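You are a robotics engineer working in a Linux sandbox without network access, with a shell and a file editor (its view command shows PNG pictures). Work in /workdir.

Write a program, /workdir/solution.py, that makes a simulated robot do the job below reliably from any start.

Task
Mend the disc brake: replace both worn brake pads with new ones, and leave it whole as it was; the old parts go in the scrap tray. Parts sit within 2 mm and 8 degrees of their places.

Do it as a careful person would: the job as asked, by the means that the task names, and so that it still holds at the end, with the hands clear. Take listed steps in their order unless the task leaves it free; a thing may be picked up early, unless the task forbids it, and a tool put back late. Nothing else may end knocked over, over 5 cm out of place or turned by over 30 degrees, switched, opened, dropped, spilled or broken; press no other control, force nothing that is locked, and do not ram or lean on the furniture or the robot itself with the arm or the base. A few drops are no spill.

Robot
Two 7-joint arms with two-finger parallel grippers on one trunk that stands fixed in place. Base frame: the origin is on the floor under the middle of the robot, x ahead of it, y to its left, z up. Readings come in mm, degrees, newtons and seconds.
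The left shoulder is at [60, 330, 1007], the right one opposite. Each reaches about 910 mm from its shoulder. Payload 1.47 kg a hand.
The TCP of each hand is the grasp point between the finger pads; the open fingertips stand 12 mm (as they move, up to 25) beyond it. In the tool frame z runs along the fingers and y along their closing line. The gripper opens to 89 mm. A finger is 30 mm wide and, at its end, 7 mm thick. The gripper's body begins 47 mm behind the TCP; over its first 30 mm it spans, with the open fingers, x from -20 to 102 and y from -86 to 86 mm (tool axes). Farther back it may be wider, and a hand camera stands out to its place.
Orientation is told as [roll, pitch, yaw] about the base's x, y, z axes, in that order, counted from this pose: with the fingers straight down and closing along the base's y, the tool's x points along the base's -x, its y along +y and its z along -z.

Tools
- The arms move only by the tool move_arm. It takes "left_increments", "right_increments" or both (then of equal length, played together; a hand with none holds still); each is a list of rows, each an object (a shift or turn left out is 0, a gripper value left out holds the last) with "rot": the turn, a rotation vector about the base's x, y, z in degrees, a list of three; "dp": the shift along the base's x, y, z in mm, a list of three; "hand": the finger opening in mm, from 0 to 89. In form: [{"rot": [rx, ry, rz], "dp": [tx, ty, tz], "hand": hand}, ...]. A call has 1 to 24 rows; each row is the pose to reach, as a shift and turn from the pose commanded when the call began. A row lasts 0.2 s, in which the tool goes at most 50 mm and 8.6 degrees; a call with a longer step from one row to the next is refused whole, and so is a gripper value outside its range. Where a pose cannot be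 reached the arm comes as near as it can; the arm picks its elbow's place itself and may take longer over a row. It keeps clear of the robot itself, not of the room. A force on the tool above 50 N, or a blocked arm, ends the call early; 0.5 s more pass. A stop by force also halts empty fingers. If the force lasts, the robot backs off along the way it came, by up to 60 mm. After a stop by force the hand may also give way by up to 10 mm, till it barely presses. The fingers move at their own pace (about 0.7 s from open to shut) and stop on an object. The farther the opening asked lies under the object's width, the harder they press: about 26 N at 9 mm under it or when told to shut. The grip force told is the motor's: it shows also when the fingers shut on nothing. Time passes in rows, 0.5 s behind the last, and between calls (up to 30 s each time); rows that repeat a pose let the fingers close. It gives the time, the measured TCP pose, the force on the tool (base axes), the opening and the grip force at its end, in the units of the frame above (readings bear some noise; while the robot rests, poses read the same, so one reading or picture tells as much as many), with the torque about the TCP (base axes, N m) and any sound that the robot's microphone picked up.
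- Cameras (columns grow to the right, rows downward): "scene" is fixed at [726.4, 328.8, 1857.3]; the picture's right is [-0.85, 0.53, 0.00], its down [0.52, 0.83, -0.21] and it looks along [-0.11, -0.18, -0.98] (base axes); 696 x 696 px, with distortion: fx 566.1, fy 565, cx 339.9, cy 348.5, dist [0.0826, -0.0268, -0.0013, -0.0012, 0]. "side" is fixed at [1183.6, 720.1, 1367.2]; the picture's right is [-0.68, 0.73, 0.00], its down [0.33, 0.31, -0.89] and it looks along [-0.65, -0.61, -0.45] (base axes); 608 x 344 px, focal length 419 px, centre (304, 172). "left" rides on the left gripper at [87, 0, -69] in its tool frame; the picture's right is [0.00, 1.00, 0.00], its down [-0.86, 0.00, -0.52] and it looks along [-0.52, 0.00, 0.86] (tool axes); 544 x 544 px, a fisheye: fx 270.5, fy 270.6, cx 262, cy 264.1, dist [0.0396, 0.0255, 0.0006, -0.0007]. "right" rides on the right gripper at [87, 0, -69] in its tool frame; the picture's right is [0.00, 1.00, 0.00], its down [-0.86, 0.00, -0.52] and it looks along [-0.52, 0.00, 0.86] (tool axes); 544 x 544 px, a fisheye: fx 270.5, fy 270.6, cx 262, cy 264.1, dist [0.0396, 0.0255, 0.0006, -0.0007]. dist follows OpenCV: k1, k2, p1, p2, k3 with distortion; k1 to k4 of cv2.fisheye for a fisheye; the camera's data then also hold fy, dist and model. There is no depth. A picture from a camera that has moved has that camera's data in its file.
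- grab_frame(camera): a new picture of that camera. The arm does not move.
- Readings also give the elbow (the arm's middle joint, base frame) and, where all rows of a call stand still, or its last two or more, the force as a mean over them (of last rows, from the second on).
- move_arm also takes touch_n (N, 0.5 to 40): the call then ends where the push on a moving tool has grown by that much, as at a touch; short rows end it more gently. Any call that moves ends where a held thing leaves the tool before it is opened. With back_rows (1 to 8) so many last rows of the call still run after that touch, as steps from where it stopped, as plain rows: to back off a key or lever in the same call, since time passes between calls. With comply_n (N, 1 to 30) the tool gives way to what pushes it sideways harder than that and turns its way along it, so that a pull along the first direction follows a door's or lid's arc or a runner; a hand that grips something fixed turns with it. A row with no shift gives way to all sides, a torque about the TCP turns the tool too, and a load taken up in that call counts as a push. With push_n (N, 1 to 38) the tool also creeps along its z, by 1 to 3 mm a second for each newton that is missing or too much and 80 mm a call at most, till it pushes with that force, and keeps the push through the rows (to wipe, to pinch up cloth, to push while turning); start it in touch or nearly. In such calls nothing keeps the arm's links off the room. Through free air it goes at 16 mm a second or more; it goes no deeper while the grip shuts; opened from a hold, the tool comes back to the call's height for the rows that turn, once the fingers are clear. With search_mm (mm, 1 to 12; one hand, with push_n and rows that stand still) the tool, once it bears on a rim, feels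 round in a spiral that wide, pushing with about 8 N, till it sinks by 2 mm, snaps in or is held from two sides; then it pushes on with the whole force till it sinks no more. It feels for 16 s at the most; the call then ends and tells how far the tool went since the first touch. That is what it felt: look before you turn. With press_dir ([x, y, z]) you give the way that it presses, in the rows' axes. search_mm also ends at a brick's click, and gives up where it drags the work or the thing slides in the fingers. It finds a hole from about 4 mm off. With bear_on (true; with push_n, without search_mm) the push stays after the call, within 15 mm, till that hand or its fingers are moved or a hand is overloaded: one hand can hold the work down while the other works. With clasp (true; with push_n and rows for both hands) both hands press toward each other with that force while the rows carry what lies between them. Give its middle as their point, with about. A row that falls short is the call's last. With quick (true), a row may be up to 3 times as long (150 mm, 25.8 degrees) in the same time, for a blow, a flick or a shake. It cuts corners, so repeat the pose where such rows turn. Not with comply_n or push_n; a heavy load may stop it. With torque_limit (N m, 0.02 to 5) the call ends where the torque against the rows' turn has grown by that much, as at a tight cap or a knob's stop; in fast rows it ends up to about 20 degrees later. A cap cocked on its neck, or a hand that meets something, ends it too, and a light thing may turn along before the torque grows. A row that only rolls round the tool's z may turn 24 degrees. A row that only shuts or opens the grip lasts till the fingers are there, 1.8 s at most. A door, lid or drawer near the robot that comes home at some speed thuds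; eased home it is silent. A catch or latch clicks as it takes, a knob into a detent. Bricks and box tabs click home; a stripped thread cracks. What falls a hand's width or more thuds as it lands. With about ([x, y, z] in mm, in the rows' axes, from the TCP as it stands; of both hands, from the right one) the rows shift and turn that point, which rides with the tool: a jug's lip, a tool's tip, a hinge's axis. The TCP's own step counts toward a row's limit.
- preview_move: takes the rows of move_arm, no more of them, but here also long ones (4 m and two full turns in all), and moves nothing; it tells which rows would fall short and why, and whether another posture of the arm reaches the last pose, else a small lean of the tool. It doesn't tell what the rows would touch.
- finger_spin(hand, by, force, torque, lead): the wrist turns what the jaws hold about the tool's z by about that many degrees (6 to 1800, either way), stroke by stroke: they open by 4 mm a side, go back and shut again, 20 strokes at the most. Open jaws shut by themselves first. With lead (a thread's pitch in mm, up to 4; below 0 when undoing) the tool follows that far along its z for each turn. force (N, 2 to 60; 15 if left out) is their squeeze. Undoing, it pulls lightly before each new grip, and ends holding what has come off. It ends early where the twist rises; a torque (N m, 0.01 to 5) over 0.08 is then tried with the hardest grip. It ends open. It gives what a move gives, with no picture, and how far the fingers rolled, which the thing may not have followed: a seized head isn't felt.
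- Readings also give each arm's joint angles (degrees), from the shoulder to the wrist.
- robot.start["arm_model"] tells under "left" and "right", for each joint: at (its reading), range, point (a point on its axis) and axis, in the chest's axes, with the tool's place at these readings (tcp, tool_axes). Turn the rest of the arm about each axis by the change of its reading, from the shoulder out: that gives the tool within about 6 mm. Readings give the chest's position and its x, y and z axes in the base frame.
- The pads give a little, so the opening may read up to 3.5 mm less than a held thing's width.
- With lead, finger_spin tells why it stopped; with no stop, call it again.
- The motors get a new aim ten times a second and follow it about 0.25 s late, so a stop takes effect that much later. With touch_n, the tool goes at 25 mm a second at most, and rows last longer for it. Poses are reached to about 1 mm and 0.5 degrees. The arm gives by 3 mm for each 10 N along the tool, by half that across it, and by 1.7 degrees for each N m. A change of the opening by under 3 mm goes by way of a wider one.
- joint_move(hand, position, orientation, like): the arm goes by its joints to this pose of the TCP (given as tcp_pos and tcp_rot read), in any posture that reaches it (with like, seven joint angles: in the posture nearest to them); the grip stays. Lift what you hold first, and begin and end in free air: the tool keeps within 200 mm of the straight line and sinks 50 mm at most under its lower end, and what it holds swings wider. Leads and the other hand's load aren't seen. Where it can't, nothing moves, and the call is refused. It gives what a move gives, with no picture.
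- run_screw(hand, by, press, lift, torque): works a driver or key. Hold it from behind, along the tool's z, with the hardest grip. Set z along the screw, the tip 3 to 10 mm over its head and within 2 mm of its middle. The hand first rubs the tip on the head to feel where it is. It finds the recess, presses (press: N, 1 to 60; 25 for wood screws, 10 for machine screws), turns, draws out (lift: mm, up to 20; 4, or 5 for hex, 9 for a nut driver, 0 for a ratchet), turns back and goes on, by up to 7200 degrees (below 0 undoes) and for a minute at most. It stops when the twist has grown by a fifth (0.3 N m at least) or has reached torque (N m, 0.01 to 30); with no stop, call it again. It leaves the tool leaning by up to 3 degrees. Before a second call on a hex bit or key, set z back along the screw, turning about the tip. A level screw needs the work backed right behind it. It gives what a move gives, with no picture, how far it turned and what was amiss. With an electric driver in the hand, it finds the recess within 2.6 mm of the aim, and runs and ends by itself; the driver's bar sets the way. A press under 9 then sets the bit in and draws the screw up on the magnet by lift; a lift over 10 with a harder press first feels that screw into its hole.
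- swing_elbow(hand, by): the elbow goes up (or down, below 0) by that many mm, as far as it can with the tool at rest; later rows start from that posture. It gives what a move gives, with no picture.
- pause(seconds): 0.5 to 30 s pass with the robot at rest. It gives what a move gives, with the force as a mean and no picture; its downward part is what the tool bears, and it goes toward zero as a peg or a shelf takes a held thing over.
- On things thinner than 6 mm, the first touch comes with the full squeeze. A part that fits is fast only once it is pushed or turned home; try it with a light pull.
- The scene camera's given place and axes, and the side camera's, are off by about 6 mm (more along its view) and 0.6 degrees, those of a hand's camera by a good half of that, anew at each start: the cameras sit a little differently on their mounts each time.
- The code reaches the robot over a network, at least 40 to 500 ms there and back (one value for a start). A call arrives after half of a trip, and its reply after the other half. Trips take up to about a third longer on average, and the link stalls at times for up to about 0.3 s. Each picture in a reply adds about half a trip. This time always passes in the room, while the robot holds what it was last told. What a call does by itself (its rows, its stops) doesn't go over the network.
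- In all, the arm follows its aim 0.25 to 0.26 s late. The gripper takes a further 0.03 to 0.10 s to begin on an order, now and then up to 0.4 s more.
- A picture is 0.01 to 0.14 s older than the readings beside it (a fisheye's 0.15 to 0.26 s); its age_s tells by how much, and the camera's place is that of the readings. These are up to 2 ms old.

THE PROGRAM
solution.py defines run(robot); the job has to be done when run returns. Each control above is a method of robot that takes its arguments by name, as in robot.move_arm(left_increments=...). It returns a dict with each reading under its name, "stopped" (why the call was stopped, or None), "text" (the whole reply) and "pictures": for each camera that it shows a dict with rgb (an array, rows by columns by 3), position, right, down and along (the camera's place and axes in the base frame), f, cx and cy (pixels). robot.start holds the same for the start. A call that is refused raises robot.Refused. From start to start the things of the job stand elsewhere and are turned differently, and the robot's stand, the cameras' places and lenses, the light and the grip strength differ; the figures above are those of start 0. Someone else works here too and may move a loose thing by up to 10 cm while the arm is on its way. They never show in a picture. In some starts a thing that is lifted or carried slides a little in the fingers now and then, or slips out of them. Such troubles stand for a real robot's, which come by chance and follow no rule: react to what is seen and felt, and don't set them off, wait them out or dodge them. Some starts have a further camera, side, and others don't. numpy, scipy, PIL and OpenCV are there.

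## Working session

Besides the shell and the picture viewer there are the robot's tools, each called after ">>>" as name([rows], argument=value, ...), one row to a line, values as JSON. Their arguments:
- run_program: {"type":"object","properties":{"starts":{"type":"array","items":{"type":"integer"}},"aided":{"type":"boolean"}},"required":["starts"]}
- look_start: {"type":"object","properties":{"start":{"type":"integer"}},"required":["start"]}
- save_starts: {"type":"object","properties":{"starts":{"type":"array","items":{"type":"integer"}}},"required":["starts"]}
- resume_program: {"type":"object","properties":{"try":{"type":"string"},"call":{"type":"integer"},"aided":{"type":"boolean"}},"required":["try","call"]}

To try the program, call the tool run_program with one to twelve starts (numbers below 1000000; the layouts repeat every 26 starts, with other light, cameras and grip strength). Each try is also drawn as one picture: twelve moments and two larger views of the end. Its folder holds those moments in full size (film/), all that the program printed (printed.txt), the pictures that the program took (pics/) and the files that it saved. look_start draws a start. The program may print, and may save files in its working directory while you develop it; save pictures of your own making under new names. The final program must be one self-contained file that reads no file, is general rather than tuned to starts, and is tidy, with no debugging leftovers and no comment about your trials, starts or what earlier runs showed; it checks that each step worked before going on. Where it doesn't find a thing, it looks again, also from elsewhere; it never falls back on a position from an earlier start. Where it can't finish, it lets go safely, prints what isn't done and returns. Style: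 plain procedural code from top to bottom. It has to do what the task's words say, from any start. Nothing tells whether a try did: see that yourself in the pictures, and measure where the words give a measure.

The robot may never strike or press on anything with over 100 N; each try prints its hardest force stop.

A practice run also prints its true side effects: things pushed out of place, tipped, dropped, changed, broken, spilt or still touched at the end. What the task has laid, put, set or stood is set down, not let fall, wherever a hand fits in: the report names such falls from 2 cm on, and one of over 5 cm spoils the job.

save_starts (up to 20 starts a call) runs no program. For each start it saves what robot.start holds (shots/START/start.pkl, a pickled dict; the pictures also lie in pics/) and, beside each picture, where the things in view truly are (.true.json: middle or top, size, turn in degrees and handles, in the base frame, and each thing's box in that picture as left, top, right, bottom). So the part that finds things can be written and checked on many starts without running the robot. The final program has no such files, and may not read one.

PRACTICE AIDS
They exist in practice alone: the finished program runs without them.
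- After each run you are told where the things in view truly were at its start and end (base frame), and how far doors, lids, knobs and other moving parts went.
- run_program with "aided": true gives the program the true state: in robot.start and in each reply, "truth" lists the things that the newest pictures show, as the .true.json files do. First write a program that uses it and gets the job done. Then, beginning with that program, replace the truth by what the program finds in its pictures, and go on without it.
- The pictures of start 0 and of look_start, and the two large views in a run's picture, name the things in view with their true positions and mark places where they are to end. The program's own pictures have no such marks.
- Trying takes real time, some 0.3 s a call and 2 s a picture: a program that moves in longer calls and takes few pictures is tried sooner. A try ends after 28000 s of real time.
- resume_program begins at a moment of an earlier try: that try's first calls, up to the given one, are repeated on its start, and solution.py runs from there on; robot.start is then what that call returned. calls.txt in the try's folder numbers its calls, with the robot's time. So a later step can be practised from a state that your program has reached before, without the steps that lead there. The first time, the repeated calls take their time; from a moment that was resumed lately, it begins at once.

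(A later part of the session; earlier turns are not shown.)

```bash
cd /workdir; cat src/j_handle.py src/k_run.py
```

```text
# ---------------------------------------------------------------- handling a part

def look_over(points):
    """Fresh views of the bench round the points, from the fixed camera and from high above."""
    views = []
    for point in points:
        views.append(look(point[None], (400, 470, 540), views))
    return views + [take_picture("scene")]


def tray_has_moved(view):
    """Whether the view shows bare bench where the tray should be."""
    points = carry(world["tray"], spots(8, (-50, 50, -35, 35, 6, 6)))
    pixels = project(view, points)
    in_the_way = join(surroundings(["tray"]), placed(view["tool"], load_of(view["camera"])))
    shown = inside(view, pixels) * sample(view["free"], pixels) * ~hidden(points, eye_pose(view)[:3, 3], grown(in_the_way, 3))
    return shown @ sample(colour_map(view, "wood"), pixels) > 0.1 * shown.sum() + 3


def follow_tray():
    """Find the tray anew; what lay in it has gone along."""
    before, contents = world["tray"], [name for name in world["parts"] if seat_of(name)["place"] == "tray"]
    look_round(["tray"], [take_picture("scene")])
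    move = max(world["tray"] @ EITHER_WAY @ inverse(before), key=lambda move: move[0, 0])
    world["parts"].update({name: move @ world["parts"][name] for name in contents})


def take_in(name, pose):
    """Note the part's pose as it was seen, but for what its seat or the bench settles better than pictures do."""
    world["parts"][name] = pose
    world["unsure"].discard(name)
    seat, head = seat_of(name), PARTS[name]["grips"][0, :3, 3]
    if abs(seat.get("rise", np.inf)) < 2.5:
        x, y, _ = (carry(inverse(seat["home"]) @ pose, head) - head) * (seat["place"] == "rack")
        world["parts"][name] = seat["home"] @ (shift(x) if name == "pin" else shift(0, y) @ turn(Y, np.degrees(x / head[2])))
    x, y, _ = carry(pose, middle_of(name))
    for rest in lying(name, shift(x, y, world["bench"]), PARTS[name]["rests"], np.degrees(np.arctan2(-pose[0, 1], pose[1, 1]))):
        offset, twist = difference(pose, rest)
        if length(offset) < 2 and length(twist) < 3:
            world["parts"][name] = rest


def find(name):
    """Take a close look at the part: where it is thought to be, or else wherever its colour shows."""
    known, rejected, overview = name in world["parts"], [], world["survey"]
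    centre = near = carry(world["parts"][name], middle_of(name)) if known else world["rack"][:3, 3]
    for search in range(6):
        if search % 2:
            overview = look_over(carry(world["brake"], [[-60, -110, 0], [60, 0, 0], [-60, 90, 0]]))
        if search or not known:
            near = likeliest_place(name, overview, centre, 380, rejected)
        if near is None:
            continue
        views = []
        for _ in range(3):
            if not attempt(lambda: views.append(look(near + spots(12, (-18, 18, -18, 18, 0, 8)), (130, 170, 220), views, [name]))):
                break
        if any(tray_has_moved(view) for view in views):
            follow_tray()
        spot, fits = likeliest_place(name, views, near, 28), [(None, 0)]
        while spot is not None and len(fits) < 5 and fits[-1][1] < 0.75:
            fits.append(locate(name, views, spot))
        pose, quality = max(fits, key=lambda fit: fit[1])
        if quality > 0.33:
            return take_in(name, pose)
        rejected.append(near)
    raise Trouble("the %s is nowhere to be seen" % name)


def gripping(hand):
    grasp = world[hand]["grasp"]
    return grasp["width"] - 4.5 < opening_of(hand) < grasp["opening"] - 4 and world["readings"][hand + "_gripper_force"] > 8


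def let_go(hand):
    """Open the fingers; what they held is taken to be where they are, till it has been looked at."""
    name, grasp = world[hand]["holds"], world[hand]["grasp"]
    world["parts"][name] = tool_pose(hand) @ inverse(grasp["tool"])
    world["unsure"].add(name)
    world[hand]["holds"] = None
    set_opening(hand, grasp["opening"])


def withdraw(hand, poses, force):
    """Go back from a seat to free air. A part that sticks at three tries, or slips, is left behind."""
    for pose in poses[1:]:
        for pull in range(6):
            if slide(hand, pose, step=3 if pull else 5, rest=0, touch_n=force + 2 * pull):
                break
            if world[hand]["holds"] and (pull == 2 or not gripping(hand)):
                let_go(hand)
        else:
            raise Trouble("the %s hand is caught" % hand)


def take(name, way):
    """Grip the part and bring it to free air."""
    hand, grasp, (home, start, hover) = way["hand"], way["grasp"].copy(), way["poses"]
    use(hand)
    set_opening(hand, grasp["opening"])
    travel(hand, way["joints"], hover)
    world["unsure"].add(name)
    if way["seat"]["place"] != "brake" and shows(name, picture_at_rest(hand), world["parts"][name]) < -0.15:
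        raise Trouble("the %s is no longer where it was" % name)
    if slide(hand, start, step=4, rest=0, touch_n=3):
        slide(hand, home, step=2, touch_n=3)
    offset, twist = difference(np.eye(4), inverse(home) @ tool_pose(hand))
    if length(offset) < 2:
        grasp["tool"] = grasp["tool"] @ nudge(np.append(offset, twist) * [1, 0, 1, 0, 1, 0])
        world[hand].update(holds=name, grasp=grasp, tries=0)
        set_opening(hand, max(grasp["width"] - 12, 0))
        if not gripping(hand):
            let_go(hand)
    withdraw(hand, way["poses"], 20 if way["seat"]["place"] == "brake" else 10)
    if world[hand]["holds"] != name or not gripping(hand):
        raise Trouble("the %s did not come away in the fingers" % name)
    world["unsure"].discard(name)


def measure_hold(hand, view):
    """See whether the part has plainly slid in the fingers, and if so take its new place there. Returns how far it went."""
    name, grasp = world[hand]["holds"], world[hand]["grasp"]
    pivot, pose = view["tool"] @ shift(0, 0, tip_length(grasp["width"]) - 5), view["tool"] @ inverse(grasp["tool"])
    slid = pivot @ nudge(slip_seen(name, view, pivot, inverse(pivot) @ pose) * [1, 0, 1, 0, 1, 0]) @ inverse(pivot) @ pose
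    ends = [PARTS[name]["lead"], PARTS[name]["grips"][0, :3, 3]]
    moved = carry(slid, ends) - carry(pose, ends)
    if length(np.cross(moved, unit(carry(pose, ends) - eye_pose(view)[:3, 3]))).max() < 1.2:
        return 0.0
    grasp["tool"] = inverse(slid) @ view["tool"]
    return length(moved).max()


def feel_in(hand, home, seat):
    """Bring the held part home; where it meets a rim, lift it a little and try beside that. True once it is in.

    The arm ends each move a little off its aim, so the middle of the search is tried again and again. Only a part that has
    entered is pushed firmly: it may rub, and the pin has to line up the holes and snap into its catch.
    """
    def shortfall():
        return (tool_pose(hand)[:3, 3] - home[:3, 3]) @ axis

    axis, grid = unit(seat["out"]), combinations(range(-4, 5), (0, -1, 1) if seat["steps"][1].any() else (0,)).T
    pattern = grid[np.argsort(length(grid * [1, 1.8]), kind="stable")] @ seat["steps"]
    pattern = np.concatenate([pattern[:1], pattern[:3], pattern[:19]])
    centre, tried, deepest, short = np.zeros(3), 0, np.inf, length(seat["out"])
    for _ in range(45):
        beside = centre + pattern[tried]
        if deepest < np.inf:
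            slide(hand, shift(*2.5 * axis) @ world[hand]["aim"], rest=0)
            slide(hand, shift(*beside + axis * (short + 2.5)) @ home, rest=1, touch_n=6)
        slide(hand, shift(*beside - 2.5 * axis) @ home, step=1.2, touch_n=min(3.5 + tried / 4, 8))
        if shortfall() < seat["entered"] and gripping(hand) and (shortfall() > 1.3 or seat["place"] == "brake"):
            slide(hand, shift(*beside - seat["push"] / 4 * axis) @ home, step=1.2, touch_n=seat["push"] * min(0.6 + tried / 20, 1))
        short = shortfall()
        if short < 1.3 or not gripping(hand):
            return gripping(hand)
        if short < deepest - 1.5 < np.inf:
            centre, tried = (beside + tool_pose(hand)[:3, 3] - home[:3, 3] - short * axis) / 2, 0
        tried, deepest = tried + 1, min(short, deepest)
        if tried == len(pattern) or (short < 4 and tried > 3):
            break
    return short < 4


def put(name, way):
    """Carry the held part to its seat, set it in, let go and leave."""
    hand, seat = way["hand"], way["seat"]
    world[hand]["tries"] += 1
    travel(hand, way["joints"], way["poses"][2])
    view = picture_at_rest(hand)
    if not gripping(hand):
        raise Trouble("the %s has slipped out" % name)
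    if seat["place"] == "tray" and tray_has_moved(view):
        follow_tray()
        raise Trouble("the tray is no longer where it was")
    if measure_hold(hand, view) > 5:
        raise Trouble("the %s has slid in the fingers" % name)
    poses = seat["pose"] @ world[hand]["grasp"]["tool"] @ inverse(way["poses"][0]) @ way["poses"]
    down = slide(hand, poses[1], step=4, rest=0, touch_n=3)
    if down and seat["steps"] is not None:
        down = feel_in(hand, poses[0], seat)
    elif down:
        down = not slide(hand, shift(0, 0, -6) @ poses[0], step=1.2, touch_n=2.5) and tool_pose(hand)[2, 3] < poses[0][2, 3] + 7
    if down or not gripping(hand):
        let_go(hand)
    withdraw(hand, poses, 20)
    if not down:
        raise Trouble("the %s did not go into its place" % name)
    if seat["place"] == "brake":
        view = picture_at_rest(hand)
        if abs(stands_out(name, view, seat)) < 2.5 if name == "pin" else shows(name, view, seat["pose"]) > 0:
            take_in(name, seat["pose"])


def drag(name, first, last):
    """Set the shut fingers lightly on the part and draw it along to where there is room to grip it."""
    hand, poses = first["hand"], first["poses"]
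    use(hand)
    set_opening(hand, 0)
    travel(hand, first["joints"], poses[2])
    world["unsure"].add(name)
    beyond = shift(*(poses[0] - poses[1])[:3, 3] / 2) @ poses[0]
    touched = slide(hand, poses[1], step=4, rest=0, touch_n=3) and not slide(hand, beyond, step=1.2, touch_n=2)
    if touched and slide(hand, last["poses"][0], step=3, push_n=4, press_dir=[0, 0, -1]):
        poses, world[hand]["aim"], world["parts"][name] = last["poses"], tool_pose(hand), last["seat"]["pose"]
    withdraw(hand, poses, 10)
    set_opening(hand, 40)
    if poses is first["poses"]:
        raise Trouble("the %s could not be dragged" % name)


def is_in(name, place):
    if holder_of(name) or name in world["unsure"]:
        return False
    seat = seat_of(name)
    return seat["place"] == place and seat.get("rise", 0) < 2.5


def bring(name, place):
    """Move the part, by as many transfers as it takes, till it is seen to be in the place."""
    setbacks = 0
    for _ in range(16):
        if name in world["unsure"]:
            find(name)
        if is_in(name, place):
            return
        if setbacks > 6:
            break
        taking, putting = next_transfer(name, place, min(setbacks, 3))
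        if "path" in putting["seat"]:
            attempt(drag, name, taking, putting)
            setbacks += 1
        elif not ((taking is None or attempt(take, name, taking)) and attempt(put, name, putting)):
            setbacks += 1
            world["readings"] = world["robot"].pause(seconds=1)
            if holder_of(name) and not gripping(holder_of(name)):
                let_go(holder_of(name))
    raise Trouble("the %s could not be brought to the %s" % (name, place))


# ---------------------------------------------------------------- the job

def search_brake(views):
    """Find the brake roughly: in the first views, or else with the arms out of the way and from the hands."""
    for hand in HANDS:
        rise = world["bench"] + TALLEST + 60 - tool_pose(hand)[2, 3]
        if rise > 0:
            slide(hand, shift(0, 0, rise) @ tool_pose(hand))
    for hand, x, y in [("right", 520, -100), ("right", 480, -420), ("left", 520, 100), ("left", 480, 420), (None, 0, 0)]:
        brake = find_brake(views)[0]
        if brake is not None:
            return set_brake(brake)
        if hand:
            use(hand)
            views += [look_at(hand, np.array([[x, y, world["bench"]]]), (480, 540, 600)), take_picture("scene")]
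    raise Trouble("the brake is nowhere to be seen")


def survey(views):
    """Find the fixtures, choose the working hand, and gauge its camera on the bolts of brake and rack."""
    search_brake(views)
    spans = {hand: length(world["brake"][:3, 3] - world[hand]["points"][0]) - 15 * (hand == "right") for hand in HANDS}
    use("right" if spans["right"] < 620 else min(spans, key=spans.get))
    views = views + [take_picture("scene")]
    overview = look_round(FINDERS, views)
    world["surveyed"] = True
    brake = find_brake(views + overview)[0]
    if brake is not None:
        set_brake(brake)
    world["survey"] = overview + gauge(world["hand"])
    seat_old_parts()
    world["tray"] = next(pose for pose in (find_tray(world["survey"])[0], world["tray"]) if pose is not None)


def prepare(robot):
    """Look the bench over, and put new pads away that lie where the pin and the spacer are to wait."""
    survey(wake(robot))
    for name in NEW_PADS:
        find(name)
    waiting = join(*[placed(fixture_seats(name, "rack")[0]["pose"], part_boxes(name)) for name in ("pin", "spacer")])
    for name in NEW_PADS:
        if clearance(placed(world["parts"][name][None], part_boxes(name)), waiting)[0] < 14:
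            attempt(bring, name, "rack")
            set_down(world["hand"])


def set_down(hand):
    """Be rid of what the hand holds: in the rack, on the bench, or else on whatever is below."""
    name = world[hand]["holds"]
    for place in ("rack", "bench", "bench"):
        if world[hand]["holds"]:
            attempt(lambda: put(name, next_transfer(name, place, 1)[1]))
    if world[hand]["holds"]:
        above = world[hand]["aim"]
        slide(hand, shift(0, 0, world["bench"] - above[2, 3]) @ above, step=4, touch_n=3)
        let_go(hand)
        slide(hand, above, step=4, touch_n=10)


def work_through(steps):
    """Take the steps in turn and strike off those that are done. If one new pad can't be fitted yet, the other goes first."""
    failures = 0
    while steps and failures < 4:
        if attempt(bring, *steps[0]):
            steps.pop(0)
            continue
        failures += 1
        set_down(world["hand"])
        world["unsure"].add(steps[0][0])
        if {name for name, _ in steps[:2]} == set(NEW_PADS):
            steps[:2] = steps[1::-1]


def leave():
    """Set down whatever is held, and take the hand away from the bench."""
    hand = world["hand"]
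    set_down(hand)
    for _ in range(3):
        if attempt(stand_by, hand):
            break
        slide(hand, shift(0, 0, 40) @ world[hand]["aim"], step=5, touch_n=8)


def run(robot):
    steps = [("pin", "rack"), ("spacer", "rack"), *[(name, "tray") for name in WORN_PADS],
             *[(name, "brake") for name in NEW_PADS], ("spacer", "brake"), ("pin", "brake")]
    if attempt(prepare, robot):
        attempt(work_through, steps)
    attempt(leave)
    if steps:
        print("Not done:", ", ".join("%s to the %s" % step for step in steps))
    else:
        print("The brake has its new pads, and the worn ones are in the scrap tray.")
```

```bash
cd /workdir; cat src/a_geometry.py src/b_shapes.py src/c_arm.py
```

```text
"""Mend the disc brake: pin and spacer out, worn pads to the scrap tray, new pads, spacer and pin in.

Lengths are mm, angles degrees, forces newtons. A pose is a 4x4 matrix. A box is a pose whose last
row holds its half sizes; every solid is a stack of boxes.
"""
import itertools

import cv2
import numpy as np
from scipy.ndimage import gaussian_filter
from scipy.optimize import least_squares
from scipy.sparse.csgraph import dijkstra
from scipy.spatial.transform import Rotation

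X, Y, Z = np.eye(3)
HANDS = ("left", "right")
world = {}


class Trouble(Exception):
    """A step did not work."""


def attempt(action, *arguments):
    """Do something that may fail, and tell if it does. True if it worked."""
    try:
        action(*arguments)
    except Exception as trouble:
        print("Setback:", trouble)
        return False
    return True


# ---------------------------------------------------------------- poses and boxes

def shift(x, y=0.0, z=0.0):
    poses = np.tile(np.eye(4), np.broadcast(x, y, z).shape + (1, 1))
    poses[..., 0, 3], poses[..., 1, 3], poses[..., 2, 3] = x, y, z
    return poses


def turn(axis, degrees=1.0):
    vectors = np.radians(np.asarray(degrees, float))[..., None] * np.asarray(axis, float)
    poses = np.tile(np.eye(4), (vectors.size // 3, 1, 1))
    poses[:, :3, :3] = Rotation.from_rotvec(vectors.reshape(-1, 3)).as_matrix()
    return poses.reshape(vectors.shape[:-1] + (4, 4))


def nudge(values):
    """Pose from three shifts and a rotation vector."""
    values = np.asarray(values, float)
    return shift(values[..., 0], values[..., 1], values[..., 2]) @ turn(values[..., 3:6])


def inverse(poses):
    return np.linalg.inv(poses)


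def carry(pose, points):
    return np.asarray(points, float) @ np.swapaxes(pose[..., :3, :3], -1, -2) + (
        pose[:3, 3] if pose.ndim == 2 else pose[..., None, :3, 3])


def difference(first, second):
    """Shift and rotation vector, in base axes, that lead from the first pose to the second."""
    rotation = second[..., :3, :3] @ np.swapaxes(first[..., :3, :3], -1, -2)
    vector = Rotation.from_matrix(rotation.reshape(-1, 3, 3)).as_rotvec(degrees=True)
    return second[..., :3, 3] - first[..., :3, 3], vector.reshape(rotation.shape[:-1])


def length(vectors):
    return np.linalg.norm(vectors, axis=-1)


def unit(vectors):
    return vectors / (length(vectors)[..., None] + 1e-12)


def combinations(*choices):
    """One array for each list of choices, running through all their combinations."""
    return np.array(list(itertools.product(*choices)), float).T


def solid(*spans):
    """Boxes from rows of (x0, x1, y0, y1, z0, z1)."""
    spans = np.array(spans, float).reshape(-1, 3, 2)
    boxes = shift(*spans.mean(2).T)
    boxes[:, 3, :3] = np.abs(spans[..., 1] - spans[..., 0]) / 2
    return boxes


def placed(poses, boxes):
    moved = np.empty(np.broadcast_shapes(poses[..., None, :, :].shape, boxes.shape))
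    moved[..., :3, :] = poses[..., None, :3, :3] @ boxes[..., :3, :]
    moved[..., :3, 3] += poses[..., None, :3, 3]
    moved[..., 3, :] = boxes[..., 3, :]
    return moved


def grown(boxes, margin):
    boxes = boxes.copy()
    boxes[..., 3, :3] += margin
    return boxes


def heights(boxes):
    """The lowest and the highest level of each box."""
    spread = (np.abs(boxes[..., 2, :3]) * boxes[..., 3, :3]).sum(-1)
    return boxes[..., 2, 3] - spread, boxes[..., 2, 3] + spread


def join(*solids):
    return np.concatenate([np.empty((0, 4, 4)), *solids])


def clearance(moving, fixed, enough=30.0):
    """Least gap between each of the moving solids and the fixed one, by separating axes."""
    gaps = np.full(len(moving), float(enough))
    local = np.einsum("nkc,mca->nkma", moving[..., :3, 3], fixed[:, :3, :3], optimize=True)
    local -= np.einsum("mc,mca->ma", fixed[:, :3, 3], fixed[:, :3, :3])
    apart = length(np.maximum(np.abs(local) - fixed[:, 3, :3], 0))
    n, k, m = np.nonzero(apart < length(moving[..., 3, :3])[..., None] + enough)
    t, ha, hb = local[n, k, m], fixed[m, 3, :3], moving[n, k, 3, :3]
    R = np.swapaxes(fixed[m, :3, :3], 1, 2) @ moving[n, k, :3, :3]
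    A = np.abs(R)
    best = (np.abs(t) - ha - (A * hb[:, None]).sum(2)).max(1)
    best = np.maximum(best, (np.abs((t[..., None] * R).sum(1)) - hb - (A * ha[..., None]).sum(1)).max(1))
    near = best < enough
    n, t, ha, hb, R, A, best = (a[near] for a in (n, t, ha, hb, R, A, best))
    one, two = [1, 2, 0], [2, 0, 1]
    across = (np.abs(t[:, two, None] * R[:, one] - t[:, one, None] * R[:, two])
              - ha[:, one, None] * A[:, two] - ha[:, two, None] * A[:, one]
              - hb[:, None, one] * A[:, :, two] - hb[:, None, two] * A[:, :, one])
    across = np.where(A < 0.999, across / np.sqrt(np.maximum(1 - R * R, 1e-6)), -np.inf)
    np.minimum.at(gaps, n, np.maximum(best, across.max((1, 2), initial=-np.inf)))
    return gaps


def trace(origins, directions, boxes):
    """Where each ray enters and leaves each box, in lengths of its direction."""
    enter, leave = -np.inf, np.inf
    for k in range(3):
        axis, half = boxes[:, :3, k], boxes[:, 3, k]
        start = origins @ axis.T - (boxes[:, :3, 3] * axis).sum(1)
        rate = 1 / (directions @ axis.T + 1e-9)
        middle, spread = -start * rate, half * np.abs(rate)
        enter, leave = np.maximum(enter, middle - spread), np.minimum(leave, middle + spread)
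    return enter, leave


def hidden(points, eye, boxes):
    enter, leave = trace(points, eye - points, grown(boxes, -0.15))
    return ((enter < leave) & (leave > 0) & (enter < 1)).any(-1)


# ---------------------------------------------------------------- what the things look like
# The brake's x is the way the pin goes in.

def rod(start, end, radius):
    return join(*placed(turn(X, [0, 45, 90, 135]), solid((start, end, -radius, radius, -0.41 * radius, 0.41 * radius))))


def spots(spacing, *spans):
    """Points spread evenly through the spans."""
    points = []
    for span in np.array(spans, float).reshape(-1, 3, 2):
        counts = np.maximum(np.round((span[:, 1] - span[:, 0]) / spacing), 1)
        points.append(combinations(*[low + (np.arange(n) + 0.5) / n * (high - low) for (low, high), n in zip(span, counts)]).T)
    return np.concatenate(points)


def pattern(*patches):
    """Points and their colours from pairs of a colour and its points."""
    return (np.concatenate([points for _, points in patches]),
            np.concatenate([np.tile(np.log(np.array(colour) + 8.0), (len(points), 1)) for colour, points in patches]))


def around(x, y, width):
    return [(-x - width, x + width, y, y + width, 0, 0), (-x - width, x + width, -y - width, -y, 0, 0),
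            (x, x + width, -y, y, 0, 0), (-x - width, -x, -y, y, 0, 0)]


BENCH_HEIGHT = 820.0
TALLEST, CLUTTER = 275.0, 32.0
WOOD, GREY, RED, NAVY = (190, 155, 110), (100, 100, 105), (210, 50, 45), (55, 75, 115)
YELLOW, GREEN, PAPER, WHITE = (195, 150, 30), (35, 85, 30), (195, 180, 160), (235, 230, 225)

STAND = join(*placed(shift(0.0, np.array([-40, 40])) @ turn(Y, -90), rod(8, 70, 8.5)), solid((-35, 35, -65, 65, 0, 8)))
CALIPER = solid((6.5, 20.5, -27.5, 27.5, 63, 88), (-20.5, -6.5, -27.5, 27.5, 63, 88), (-9, 9, 17.5, 50, 63, 88),
                (-9, 9, -50, -17.5, 63, 88), (6.5, 18, -5.7, 5.7, 88, 101), (-18, -6.5, -5.7, 5.7, 88, 101))
BRAKE = join(STAND, CALIPER)
RACK = solid((-154, 24, -44, 44, 0, 8),
             (-90, -86, -19.5, 19.5, 8, 19), (-81.2, -77.2, -19.5, 19.5, 8, 23.2),
             (-46, -42, -19.5, 19.5, 8, 19), (-37.2, -33.2, -19.5, 19.5, 8, 23.2),
             (-1, 3, -17.6, 17.6, 8, 27), (6.6, 10.6, -17.6, 17.6, 8, 27),
             (-142, -136.3, -11.7, 11.7, 8, 16.4), (-142, -136.3, 6.3, 11.7, 15, 18.2), (-142, -136.3, -11.7, -6.3, 15, 18.2),
             (-120, -114.3, -11.7, 11.7, 8, 19.8), (-120, -114.3, 2.4, 8, 19, 22.4), (-120, -114.3, -8, -2.4, 19, 22.4))
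RACK_BESIDE_BRAKE = shift(0.0, -125.0)
BOLTS = {"brake": combinations((-27, 27), (-57, 57), [8.3]).T, "rack": combinations((-147, 17), (-37, 37), [8.3]).T}
TRAY = solid((-55, 55, -40, 40, 0, 4), (-55, 55, 37, 40, 0, 30), (-55, 55, -40, -37, 0, 30),
             (52, 55, -40, 40, 0, 30), (-55, -52, -40, 40, 0, 30))
TRAY_LOOKS = solid((-55, 55, -37, 37, 0, 30), (-52, 52, -40, 40, 0, 30))
BOARD = shift(0.0, 0.0, 3.0) @ turn(X, -30)
LEAFLET = join(placed(BOARD, solid((-218, 218, -8, 14, 0, 312))), solid((-215, 215, -5, 198, 0, 5), (-160, 160, 110, 198, 0, 190)))
BOTTLE = placed(turn(Y, -90), join(rod(0, 165, 44), rod(165, 228, 68)))
FURNITURE = {"brake": BRAKE, "rack": RACK, "tray": TRAY, "leaflet": LEAFLET, "bottle": BOTTLE}
TRUNK = solid((-130, 140, -420, 420, -400, -262), (-80, 20, -45, 45, -262, 600))

BRAKE_PATTERN = pattern((RED, spots(6, (-6, 6, -13, 13, 126, 126))), (NAVY, spots(10, (-33, 33, -62, 62, 8, 8))),
                        (WOOD, spots(12, (-50, -38, -68, 80, 0, 0), (38, 50, -68, 80, 0, 0), (-38, 38, 68, 80, 0, 0))))
RACK_PATTERN = pattern((GREY, spots(10, *around(75, 30, 10)) + [-65, -125, 8]), (WOOD, spots(10, *around(93, 48, 10)) + [-65, -125, 0]))
TRAY_PATTERN = pattern((YELLOW, spots(10, (-52, 52, -37, 37, 4, 4), *np.array(around(50, 35, 4)) + [0, 0, 0, 0, 28, 28])),
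                       (WOOD, spots(10, *around(60, 45, 12))))
BOTTLE_PATTERN = pattern((GREEN, spots(8, (-14, 14, -14, 14, 84, 124), (-8, 8, -8, 8, 124, 150))), (YELLOW, spots(5, (-7, 7, -7, 7, 166, 176))),
                         (WHITE, spots(6, (-9, 9, -9, 9, 198, 220))), (PAPER, spots(16, *around(45, 45, 16)) + [0, 0, 110]))
DRAWINGS = [(-190, -78, 160, 200), (-168, -100, 200, 250), (-52, 52, 20, 55), (-32, 32, 55, 122), (72, 195, 30, 97),
            (-35, 35, 150, 175), (-20, 20, 175, 232), (100, 168, 148, 172), (113, 155, 172, 232),
            (-175, -95, 20, 48), (-160, -108, 48, 100)]
SHEET = spots(16, (-208, 208, 0, 0, 0, 296))
INK = np.array([(SHEET[:, 0] > a) & (SHEET[:, 0] < b) & (SHEET[:, 2] > c) & (SHEET[:, 2] < d) for a, b, c, d in DRAWINGS])
LEAFLET_PATTERN = pattern(((35, 42, 58), carry(BOARD, SHEET[INK[:5].any(0)])), ((105, 105, 108), carry(BOARD, SHEET[INK[5:].any(0)])),
                          (PAPER, carry(BOARD, SHEET[~INK.any(0)])))


BITES = (1, 2.4, 4, 6, 8, 10.5, 13)


def pad(colour, thickness, clear):
    plate, head, lining = (0, 1.6, -17, 17, 0, 33), (0, 11.5, -17, 17, 32, 42), (-thickness, 1, -14.5, 14.5, 1.5, 17.5)
    fins = [(0, 11.5, y - 1, y + 1, 32, 42) for y in np.linspace(-16, 16, 8)]
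    grips = join(solid(head), placed(turn(X, 90), solid(*[(2.5, 11.5, 32, 42, y - 6, y + 6) for y in (0, -10, 10)])),
                 placed(turn(Z, -90), solid((-11, 11, 0, 11.5, 32, 42))), solid((0, 1.6, -17, 17, 18, 30), (-1, 1.6, -17, 17, 4, 16)),
                 placed(turn(X, 90), solid((-1, 1.6, 0, 42, -8, 8))))
    return dict(kind="pad", colour=colour, coloured=2, grain=2.5, clear=clear, grips=grips, bites=BITES, lead=(0, 0, 0), rests=(-95, 72),
                boxes=solid(plate, head, lining), looks=grown(solid(plate, lining, (0, 2.4, -17, 17, 32, 42), *fins), -0.15))


# For each part: the first few of its boxes have its colour, which is sampled by the grain; looks is the shape whose edges
# are fitted, and clear the score of a good fit; grips are the blocks that the fingers may take across their y, the best
# first, and bites how far past a block's middle they may reach; lead is the point that goes in first, and rests are the leans about y at which the part lies still.
PARTS = {"first new pad": pad("blue", 2.4, 0.65), "second new pad": pad("blue", 2.4, 0.65),
         "first worn pad": pad("brown", 1.0, 0.5), "second worn pad": pad("brown", 1.0, 0.5),
         "spacer": dict(kind="spacer", colour="red", coloured=2, grain=2.0, clear=0.6, bites=BITES, lead=(0, 0, 0), rests=(-82, 82),
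                        boxes=solid((-1.4, 1.4, -13.6, 13.6, 0, 39), (-7, 7, -14, 14, 38, 52)),
                        looks=solid((-1.4, 1.4, -13.6, 13.6, 0.6, 39), *[(-x, x, -y, y, 37.8, 51.7) for x, y in ((6.6, 11.5), (4.6, 13.6))]),
                        grips=join(solid((-6, 6, -14, 14, 39, 51)), placed(turn(Z, 90), solid((-11, 11, -7, 7, 39, 51))))),
         "pin": dict(kind="pin", colour="yellow", coloured=4, grain=1.5, clear=0.5, bites=(3.1, 4.4), lead=(33, 0, 0), rests=(0, 6),
                     boxes=join(rod(-11.6, 0, 5.2), solid((0, 35, -1.9, 1.9, -1.9, 1.9))),
                     looks=join(rod(-11.3, 0, 5.25), rod(-1, 35, 1.05)), grips=solid((-12, 0, -5.5, 5.5, -2.4, 2.4)))}
NEW_PADS, WORN_PADS = list(PARTS)[:2], list(PARTS)[2:4]

# For each fixture and kind of part: the seated poses, the way out of them, the steps in which to feel for the opening,
# the distance from home at which the part has surely entered, and the hardest push that it may get from there on.
EITHER_WAY = turn(Z, [0, 180])
SEATS = {("brake", "pad"): (EITHER_WAY @ shift(4.2, 0, 70), 45 * Z, (0.6 * X, 0.8 * Y), 16, 12),
         ("brake", "spacer"): (EITHER_WAY @ shift(0, 0, 74), 42 * Z, (0.6 * X, 0.8 * Y), 15, 12),
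         ("brake", "pin"): (shift([-17.5], 0, 95), -40 * X, (0.6 * Z, 0.7 * Y), 30, 22),
         ("rack", "pad"): (join(*[shift(x, 0, 8.3) @ EITHER_WAY @ shift(0.4) for x in (-83.6, -39.6)]), 20 * Z, (0.6 * X, 0 * Y), 8, 8),
         ("rack", "spacer"): (shift(4.8, 0, 8.1) @ EITHER_WAY, 24 * Z, (0.6 * X, 0 * Y), 15, 8),
         ("rack", "pin"): (shift([-133], 0, 22.1), 10 * Z, (0.7 * Y, 0 * X), 0, 0)}

# ---------------------------------------------------------------- the arms

def tip_length(opening):
    """How far the fingertips stand beyond the TCP."""
    return np.sqrt(55.0 ** 2 - (opening / 2 - 9) ** 2) - 29.7


def gripper(opening, widest=0.0):
    """The hand in the tool frame, fingers first, with the room that they sweep when they open to widest."""
    tip, inner, outer = tip_length(opening), opening / 2, max(opening, widest) / 2
    finger = [(12.5, 7, tip - 11, tip), (15, 7, tip - 11, tip - 2.5), (15, 13, tip - 40, tip - 11), (15, 15, -47, tip - 40)]
    knuckle = placed(shift(0, outer + 22, tip - 65.5) @ turn(X, -38), solid((-7, 7, -24, 24, -16, 16)))
    return join(solid(*[(-x, x, side * inner, side * (outer + y), z0, z1) for x, y, z0, z1 in finger for side in (-1, 1)]),
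                *placed(EITHER_WAY, knuckle),
                solid((-20, 27, -52, 52, -62, -46), (-29, 32, -53, 53, -90, -62), (-38, 38, -52, 52, -160, -90),
                      (-48, 48, -48, 48, -300, -150), (-58, -28, -20, 20, -120, -79),
                      (70, 111, -22, 22, -97, -60), (34, 85, -16, 16, -125, -85)))


def link(start, end, across, half_width, half_depth, overhang):
    along = unit(end - start)
    across = unit(across - along * (across @ along))
    box = shift(*(start + end) / 2)
    box[:3, :3] = np.stack([along, across, np.cross(along, across)], 1)
    box[3, :3] = length(end - start) / 2 + overhang, half_width, half_depth
    return box


def build_arm(model, chest):
    points, axes = carry(chest, model["point"]), unit(np.array(model["axis"]) @ chest[:3, :3].T)
    twists = np.zeros((7, 4, 4))
    twists[:, :3, :3] = np.cross(np.eye(3), axes[:, None])
    twists[:, :3, 3] = np.cross(points, axes)
    tool = shift(*model["tcp"])
    tool[:3, :3] = Rotation.from_matrix(np.array(model["tool_axes"]).T).as_matrix()
    tool = chest @ tool
    shoulder, elbow, wrist = points[[1, 3, 5]]
    forearm, bend = axes[4] * ((wrist - elbow) @ axes[4]), wrist + 27 * np.sign(shoulder[1]) * axes[5]
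    links = np.array([link(shoulder, elbow, axes[3], 105, 70, 50), link(wrist - forearm, wrist - forearm / 2, axes[3], 85, 60, 50),
                      link(bend - forearm / 2, bend, axes[5], 78, 48, 22), link(bend, bend + forearm / 99, axes[5], 78, 24, 44)])
    limits = np.array(model["range"]) + [10, -10]
    limits[3] = 37, 160
    return dict(at=np.array(model["at"]), limits=limits, points=points, axes=axes,
                twists=twists, tool=tool, links=links, mount=np.zeros(6), gauged=False, holds=None)


def link_frames(hand, joints):
    arm = world[hand]
    angles = np.radians(joints - arm["at"])[..., None, None]
    frames = np.eye(4) + np.sin(angles) * arm["twists"] + (1 - np.cos(angles)) * (arm["twists"] @ arm["twists"])
    for i in range(1, 7):
        frames[:, i] = frames[:, i - 1] @ frames[:, i]
    return frames


def tool_at(hand, joints):
    return link_frames(hand, joints)[:, 6] @ world[hand]["tool"]


def arm_boxes(hand, joints):
    frames = link_frames(hand, joints)[:, [2, 3, 4, 4]]
    return placed(frames, world[hand]["links"][:, None])[:, :, 0]


def solve(hand, targets, joints, steps, level_elbow=0):
    """Joint angles for the targets, by least change from those given, and whether each is reached within limits.

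    During the first level_elbow steps the elbow is drawn up over the line from shoulder to wrist.
    """
    arm, joints = world[hand], np.array(joints, float)
    for step in range(steps + 1):
        frames = link_frames(hand, joints)
        tools = frames[:, 6] @ arm["tool"]
        offset, twist = difference(tools, targets)
        error = np.hstack([offset, 200 * np.radians(twist)])
        if step == steps:
            break
        axes = (frames[..., :3, :3] @ arm["axes"][..., None])[..., 0]
        points = (frames[..., :3, :3] @ arm["points"][..., None])[..., 0] + frames[..., :3, 3]
        rates = np.concatenate([np.cross(axes, tools[:, None, :3, 3] - points), 200 * axes], 2)
        wish = -np.radians(joints) * np.eye(7)[2] * (step < level_elbow)
        error -= (wish[..., None] * rates).sum(1)
        gram = np.swapaxes(rates, 1, 2) @ rates + 60 * np.eye(6)
        change = np.degrees(wish + (rates @ np.linalg.solve(gram, error[..., None]))[..., 0])
        joints += change * np.minimum(1, 25 / (np.abs(change).max(1, keepdims=True) + 1e-9))
        if step < level_elbow:
            joints[:, 6] = (joints[:, 6] + 180) % 360 - 180
    return joints, (length(error) < 0.5) & (limit_margin(hand, joints) > 0)


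def limit_margin(hand, joints):
    low, high = world[hand]["limits"].T
    return np.minimum(joints - low, high - joints).min(1)


def postures(hand, targets):
    """The elbow-up posture for each tool pose, and whether there is one."""
    arm = world[hand]
    to_wrist = carry(targets, [[0, 0, -247]])[:, 0] - arm["points"][0]
    joints = np.tile([0.0, 10, 0, 90, 0, 70, 0], (len(targets), 1))
    joints[:, 0] = np.degrees(np.arctan2(to_wrist[:, 1], to_wrist[:, 0])) * np.sign(arm["axes"][0, 2])
    frames = link_frames(hand, joints)[:, 6]
    joints[:, 6] = (difference(frames @ arm["tool"], targets)[1] * (frames[:, :3, :3] @ arm["axes"][6])).sum(1)
    joints, reached = solve(hand, targets, joints, 16, level_elbow=12)
    return joints, reached & (np.abs(joints[:, 2]) < 45) & (np.abs(joints[:, 4]) < 130)


def arm_clearance(hand, joints, load, fixed, enough=30.0):
    """Least gap between the fixed solid and the arm with the load, which is given in the tool frame."""
    return clearance(np.concatenate([arm_boxes(hand, joints), placed(tool_at(hand, joints), load)], 1), fixed, enough)
```

```bash
cd /workdir; cat src/d_move.py src/g_survey.py; cat tail_dbg.py
```

```text
# ---------------------------------------------------------------- moving

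DOWNWARD = np.diag([-1.0, 1.0, -1.0, 1.0])
FREE_AIR = 10.0


def tool_pose(hand):
    pose = shift(*world["readings"][hand + "_tcp_pos"])
    pose[:3, :3] = Rotation.from_euler("xyz", world["readings"][hand + "_tcp_rot"], degrees=True).as_matrix()
    return pose @ DOWNWARD


def opening_of(hand):
    return world["readings"][hand + "_gripper_width"]


def joints_of(hand):
    return np.array(world["readings"][hand + "_joint angles"], float)


def whole_arm(hand):
    return join(arm_boxes(hand, joints_of(hand)[None])[0], placed(tool_pose(hand), gripper(opening_of(hand))))


def part_boxes(name):
    return PARTS[name]["boxes"]


def holder_of(name):
    return next((hand for hand in HANDS if world[hand]["holds"] == name), None)


def surroundings(without=()):
    """Everything that is known to be on the bench, and the bench itself."""
    things = [placed(world[name], boxes) for name, boxes in FURNITURE.items()
              if world.get(name) is not None and name not in without]
    things += [placed(pose, part_boxes(name)) for name, pose in world["parts"].items()
               if name not in without and not holder_of(name)]
    return join(solid((-2000, 2000, -2000, 2000, 0, world["bench"])), *things)


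def no_go(without=()):
    """What a travelling arm keeps clear of: the known things, the trunk, and the layer in which unknown things may lie."""
    layer = solid((200, 2000, -2000, 2000, 0, world["bench"] + (CLUTTER if world["surveyed"] else TALLEST)))
    return join(surroundings(without), placed(world["chest"], TRUNK), layer)


def other_hand(hand):
    return HANDS[1 - HANDS.index(hand)]


def obstacles(hand):
    return join(no_go(), grown(whole_arm(other_hand(hand)), 25))


def load_of(hand):
    """The hand and what it holds, in the tool frame."""
    name = world[hand]["holds"]
    return join(gripper(opening_of(hand)), placed(inverse(world[hand]["grasp"]["tool"]), part_boxes(name)) if name else join())


def slide(hand, target, step=25.0, opening=None, rest=2, **options):
    """Move the tool straight to the target, step mm a row, and rest there. True if nothing stopped it."""
    while True:
        start = world[hand]["aim"]
        offset, twist = difference(start, target)
        count = int(max(1, np.ceil(length(offset) / step), np.ceil(length(twist) / 5)))
        shares = (np.minimum(np.arange(1, count + rest + 1), count) / count)[:24]
        rows = [{"dp": (share * offset).tolist(), "rot": (share * twist).tolist()} for share in shares]
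        if opening is not None:
            rows = [dict(row, hand=float(opening)) for row in rows]
        world["readings"] = world["robot"].move_arm(**{hand + "_increments": rows}, **options)
        stopped, share = world["readings"]["stopped"], shares[-1]
        if stopped:
            share = np.clip(difference(start, tool_pose(hand))[0] @ offset / (offset @ offset + 1e-9), 0, share)
        world[hand]["aim"] = shift(*start[:3, 3] + share * offset) @ turn(share * twist) @ shift(*-start[:3, 3]) @ start
        if stopped and "row's line" not in stopped:
            world[hand]["aim"] = tool_pose(hand)
        if stopped or share == 1:
            return not stopped


def set_opening(hand, opening):
    slide(hand, world[hand]["aim"], opening=opening, rest=1)


def hop_is_free(hand, start, end, load, fixed, margin, bow):
    joints = np.linspace(start, end, int(np.abs(end - start) @ [0.9, 0.9, 0.5, 0.7, 0.4, 0.4, 0.2]) + 3)
    path = tool_at(hand, joints)[:, :3, 3]
    if length(path - np.linspace(path[0], path[-1], len(path))).max() > bow or path[:, 2].min() < min(path[[0, -1], 2]) - 30:
        return False
    return all(arm_clearance(hand, some, load, fixed, margin + 1).min() >= margin for some in (joints[::5], joints))


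def off_work_area(points):
    """How far the points lie beyond the fixtures toward the bench's near edges."""
    return length(np.maximum([-140, -160] - carry(inverse(world["brake"]), points)[:, :2], 0))


def route(hand, goal, bow=120):
    """Postures that lead to the goal posture through free air, low and within bow of straight lines; or None.

    A load is kept over the bench round the fixtures, as far as it can be.
    """
    start, load, fixed = joints_of(hand), load_of(hand), obstacles(hand)
    margin = min(FREE_AIR, arm_clearance(hand, np.array([start, goal]), load, fixed).min() - 1.5)
    share, rise, inward, sideways = combinations((0, 0.33, 0.67, 1), (0, 25, 55, 100, 160, 230, 300), (0, 90), (0, -90, 90))
    seeds = start + share[:, None] * (goal - start)
    tools = tool_at(hand, seeds)
    outward = unit((tools[:, :3, 3] - world[hand]["points"][0]) * [1, 1, 0])
    offsets = rise[:, None] * Z - inward[:, None] * outward + sideways[:, None] * np.cross(Z, outward)
    vias, reached = solve(hand, shift(*offsets.T) @ tools, seeds, 10)
    nodes = np.vstack([start, goal, vias[reached & (arm_clearance(hand, vias, load, fixed) > FREE_AIR + 3)]])
    places = tool_at(hand, nodes)[:, :3, 3]
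    costs = length(places[:, None] - places) + np.abs(nodes[:, None] - nodes).max(2) / 2 + 60
    if world[hand]["holds"]:
        costs += 3 * off_work_area(places)
    free = set()
    for _ in range(1500):
        before = dijkstra(costs, indices=1, return_predecessors=True)[1]
        if before[0] < 0:
            break
        path = [0]
        while path[-1] != 1:
            path.append(before[path[-1]])
        for a, b in zip(path, path[1:]):
            if (a, b) not in free and not hop_is_free(hand, nodes[a], nodes[b], load, fixed, margin, bow):
                costs[a, b] = costs[b, a] = np.inf
                break
            free.add((a, b))
        else:
            return nodes[path[1:]]
    return None


def hop(hand, joints, aim=None, halvings=3):
    """Go straight to the posture by the joints; a long or refused move is made in halves."""
    start, aim = joints_of(hand), tool_at(hand, joints[None])[0] if aim is None else aim
    angles = Rotation.from_matrix((aim @ DOWNWARD)[:3, :3]).as_euler("xyz", degrees=True)
    if np.abs(joints - start).max() < 160:
        try:
            reply = world["readings"] = world["robot"].joint_move(hand=hand, position=aim[:3, 3].tolist(),
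                                                                  orientation=angles.tolist(), like=joints.tolist())
            world[hand]["aim"] = tool_pose(hand) if reply["stopped"] else aim
            if reply["stopped"]:
                raise Trouble("the %s arm was stopped on its way: %s" % (hand, reply["stopped"]))
            return
        except world["robot"].Refused as refusal:
            if halvings <= 0:
                raise Trouble("the %s arm refused a move: %s" % (hand, refusal))
    hop(hand, (start + joints) / 2, None, halvings - 1)
    hop(hand, joints, aim, halvings - 1)


def travel(hand, goal, pose=None):
    """Bring the arm to the goal posture, whose tool pose may be given more exactly."""
    path = route(hand, goal, 35) if world[hand]["holds"] else None
    path = route(hand, goal) if path is None else path
    if path is None:
        raise Trouble("there is no free way for the %s arm" % hand)
    for joints in path[:-1]:
        hop(hand, joints)
    hop(hand, goal, pose)


def stand_by(hand):
    """Bring the hand up beside its shoulder, out of the other's way."""
    side = np.sign(world[hand]["points"][0, 1])
    pose = shift(*world[hand]["points"][0] + [230, 110 * side, 0]) @ turn(Z, 60 * side) @ DOWNWARD
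    pose[2, 3] = world["bench"] + TALLEST + 100
    travel(hand, postures(hand, pose[None])[0][0])


# ---------------------------------------------------------------- looking round

def angle_between(first, second):
    return np.degrees(np.arccos(np.clip((unit(first) * unit(second)).sum(-1), -1, 1)))


def look_at(hand, points, distances, earlier=(), without=()):
    """Picture the points from one of the distances, from a side unlike those of the earlier views."""
    middle = points.mean(0)
    yaw, lean, roll, aim, distance = combinations(range(0, 360, 20), (-40, -20, 0, 20, 40), (-25, 0, 25), (5, 28), distances)
    tools = shift(*middle) @ turn(Z, yaw) @ turn(Y, lean) @ turn(X, roll) @ DOWNWARD
    tools = tools @ shift(*-(world[hand]["lens"] + distance[:, None] * (turn(Y, -aim)[:, :3, 2])).T)
    fixed, load = obstacles(hand), load_of(hand)
    tools = tools[clearance(placed(tools, load), fixed) > FREE_AIR + 6]
    joints, reached = postures(hand, tools)
    reached &= arm_clearance(hand, joints, load, fixed) > FREE_AIR + 6
    tools, joints = tools[reached], joints[reached]
    eyes = carry(tools, world[hand]["lens"][None])[:, 0]
    in_the_way = surroundings(without) if world["surveyed"] else join()
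    scores = 3 - 3 * hidden(points, eyes[:, None], in_the_way).mean(1) - length(eyes - middle) / min(distances)
    scores -= np.abs(joints - joints_of(hand)).max(1) / 400 + (angle_between(eyes - middle, Z) / 60) ** 4
    scores += np.minimum(limit_margin(hand, joints), 15) / 60
    scores += np.min([np.minimum(angle_between(eyes - middle, view["given"][:3, 3] - middle), 45) / 30
                      + np.minimum(length(difference(view["tool"], tools)[1]), 80) / 100 for view in earlier] or [0], 0)
    for choice in np.argsort(-scores)[:6]:
        if route(hand, joints[choice]) is not None:
            travel(hand, joints[choice])
            return picture_at_rest(hand)
    raise Trouble("the %s hand finds no place to look from" % hand)


def picture_at_rest(hand):
    world["readings"] = world["robot"].pause(seconds=0.5)
    return dict(take_picture(hand), tool=tool_pose(hand))


def set_brake(pose):
    world["brake"], world["rack"] = pose, pose @ RACK_BESIDE_BRAKE
    seat_old_parts()


def seat_old_parts():
    world["parts"].update(zip(WORN_PADS, world["brake"] @ SEATS["brake", "pad"][0]))
    world["parts"].update({name: world["brake"] @ SEATS["brake", name][0][0] for name in ("spacer", "pin")})


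def bolt_points():
    return np.concatenate([carry(world[name], points) for name, points in BOLTS.items()])


def wake(robot):
    """Take in the robot's build and state. Returns the first views."""
    start = robot.start
    chest = shift(*start["chest position"])
    chest[:3, :3] = Rotation.from_matrix(np.array(start["chest axes"]).T).as_matrix()
    world.update(robot=robot, readings=start, chest=chest, bench=BENCH_HEIGHT, surveyed=False, parts={}, unsure=set(), hand=None)
    for hand in HANDS:
        world[hand] = build_arm(start["arm_model"][hand], chest)
        world[hand].update(aim=tool_pose(hand), lens=carry(inverse(tool_pose(hand)), start["pictures"][hand]["position"]))
    return [make_view(camera, picture) for camera, picture in start["pictures"].items()]


def gauge(hand):
    """Picture the bolts of brake and rack from more and more sides, till the hand's camera is gauged. Returns the views."""
    views = []
    while len(views) < 9:
        views.append(look_at(hand, bolt_points(), (210, 260, 330), views))
        brake = find_brake(views)[0] if len(views) in (5, 7) and not world[other_hand(hand)]["gauged"] else None
        if brake is not None:
            set_brake(brake)
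        if len(views) >= 5 and calibrate(hand, views):
            world[hand]["gauged"] = True
            return views
    raise Trouble("the %s hand can't make out the bolts of brake and rack" % hand)


def use(hand):
    """Make this the working hand; the other stands by."""
    if world["hand"] != hand:
        world["hand"] = hand
        attempt(stand_by, other_hand(hand))
        if world["surveyed"] and not world[hand]["gauged"]:
            attempt(gauge, hand)


def look(points, distances, earlier=(), without=()):
    """Picture the points with the working hand or, if that can't and is empty, with the other."""
    try:
        return look_at(world["hand"], points, distances, earlier, without)
    except Trouble:
        if world[world["hand"]]["holds"]:
            raise
        use(other_hand(world["hand"]))
        return look_at(world["hand"], points, distances, earlier, without)


FINDERS = {"tray": find_tray, "bottle": find_bottle, "leaflet": find_leaflet}


def look_round(names, views):
    """Find the named things that stand round the brake, looking from more places while one of them is missing."""
    views, looks = list(views), []
    for x, y in ((0, -60), (0, 130), (130, -60), (-110, 30), (120, 200), (60, -180), (-90, 200)):
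        looks.append(look(carry(world["brake"], [[x, y, 40]]), (420, 480, 540), looks))
        if len(looks) >= 3:
            found = {name: FINDERS[name](views + looks)[0] for name in names}
            if all(pose is not None for pose in found.values()):
                break
    if found["tray"] is None:
        raise Trouble("the scrap tray is nowhere to be seen")
    world.update(found)
    return looks


import pickle, time, sys
np.set_printoptions(precision=2,suppress=True,linewidth=200)
LOG=[];TR={}
def _t(): return '%6.1f'%world['readings']['t']
def _B(P):
    return inverse(world['brake'])@P
def _pd(P):
    L=_B(P);return '%s x%s z%s'%(L[:3,3].round(2),L[:3,0].round(2),L[:3,2].round(3))
def _slim(v): return {k:x for k,x in v.items() if k not in('tone','log')}
def _snap(): 
    import copy
    return copy.deepcopy({k:(v if k!='readings' else {a:b for a,b in v.items() if a!='pictures'}) for k,v in world.items() if k not in('robot','dbg','survey')})
def _wrap(name,after=None,before=None):
    f=globals()[name]
    def g(*a,**k):
        if before: before(*a,**k)
        t0=time.process_time();r=f(*a,**k)
        if after: after(r,time.process_time()-t0,*a,**k)
        return r
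    globals()[name]=g
def _slide(r,dt,hand,target,**k):
    R=world['readings'];heard=[l for l in R['text'].split('\n') if 'heard' in l]
    if 'brake' in world and (not r or heard or k.get('opening',99)<opening_of(hand)-2 or VERB):
        e=world['brake'][:3,:3].T@(tool_pose(hand)[:3,3]-target[:3,3])
        print(_t(),'   slide',_B(tool_pose(hand))[:3,3],'err',e,'F',(world['brake'][:3,:3].T@R[hand+'_contact_force']).round(1),'w',opening_of(hand),R[hand+'_gripper_force'],k.get('touch_n',''),('T' if "row's line" in R['stopped'] else R['stopped'][:200]) if not r else '',*heard)
VERB=False
_wrap('slide',_slide)
def _gd(name,g):
    gr=PARTS[name]['grips'];T=g['tool']
    k=min([k for k in range(len(gr)) if abs(2*gr[k,3,1]-g['width'])<.01],key=lambda k:length(carry(inverse(T),gr[k,:3,3])-[0,0,20]))
    G=inverse(np.vstack([gr[k,:3],[0,0,0,1]]))@T;c=inverse(G)[:3,3]
    return 'g%d th%d%s b%.0f a%.0f'%(k,round(np.degrees(np.arctan2(-G[0,2],-G[2,2]))),'f' if G[1,1]<0 else '',tip_length(g['width'])-c[2],c[0])
_wrap('next_transfer',lambda r,dt,name,place,whim:print(_t(),'PLAN',name,'->',r[1]['seat']['place'],r[1]['hand'],_gd(name,r[1]['grasp']) if r[1]['grasp']['width'] else 'DRAG',_pd(r[1]['seat']['pose']),'cpu%.0f'%dt))
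def _loc(r,dt,name,views,near):
    LOG.append(dict(kind='locate',name=name,views=[_slim(v) for v in views],pose=r[0],quality=r[1],world=_snap()))
    print(_t(),'  locate',name,_pd(r[0]),'q%.2f cpu%.0f'%(r[1],dt))
_wrap('locate',_loc)
def _slip(r,dt,name,view,pivot,mounting):
    P=pivot@nudge(r)@mounting;F=world['dbg'];lead=PARTS[name]['lead']
    LOG.append(dict(kind='hold',name=name,views=[_slim(view)],pose=P,quality=F[0][1],world=_snap()))
    print(_t(),'  hold',name,r[[0,1,2,4]].round(1),'lead',(world['brake'][:3,:3].T@(carry(P,lead)-carry(pivot@mounting,lead))).round(1),'q%.2f/%.2f'%(F[0][1],max(f[1] for f in F)))
_wrap('slip_seen',_slip)
_wrap('measure_hold',lambda r,dt,*a:r and print('         applied %.1f'%r))
def _shows(r,dt,name,view,pose):
    LOG.append(dict(kind='shows',name=name,views=[_slim(view)],pose=pose,quality=r,world=_snap()));print(_t(),'  shows',name,'%.2f'%r)
_wrap('shows',_shows)
def _so(r,dt,name,view,seat):
    LOG.append(dict(kind='out',name=name,views=[_slim(view)],pose=seat['pose'],quality=r,world=_snap()));print(_t(),'  stands out',name,r)
_wrap('stands_out',_so)
_wrap('follow_tray',lambda r,dt:print(_t(),'TRAY MOVED',_pd(world['tray'])))
_wrap('survey',lambda r,dt,v:print(_t(),'SURVEY',world['hand'],world['brake'][:3,3],[(n,None if world[n] is None else _B(world[n])[:2,3].round()) for n in FINDERS],'cpu%.0f'%dt))
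def attempt(action,*arguments):
    import traceback
    try: action(*arguments)
    except Exception as trouble:
        print(_t(),'Setback:',trouble)
        if not isinstance(trouble,Trouble): print('BUG',traceback.format_exc())
        return False
    return True
_run=run
class _Proxy:
    def __init__(s,r): s.r=r
    def __getattr__(s,k): return getattr(s.r,k)
    def joint_move(s,**k):
        try: return s.r.joint_move(**k)
        except s.r.Refused as e: print(_t(),'REFUSED',joints_of(k['hand']).round(),np.round(k['like']),e);raise
def run(robot):
    try: _run(_Proxy(robot))
    finally:
        print('END',_t())
        print(('\n'+' '*99)*22)
        pickle.dump(dict(log=LOG,world=_snap(),survey=[_slim(v) for v in world.get('survey',[])]),open('log.pkl','wb'))
```

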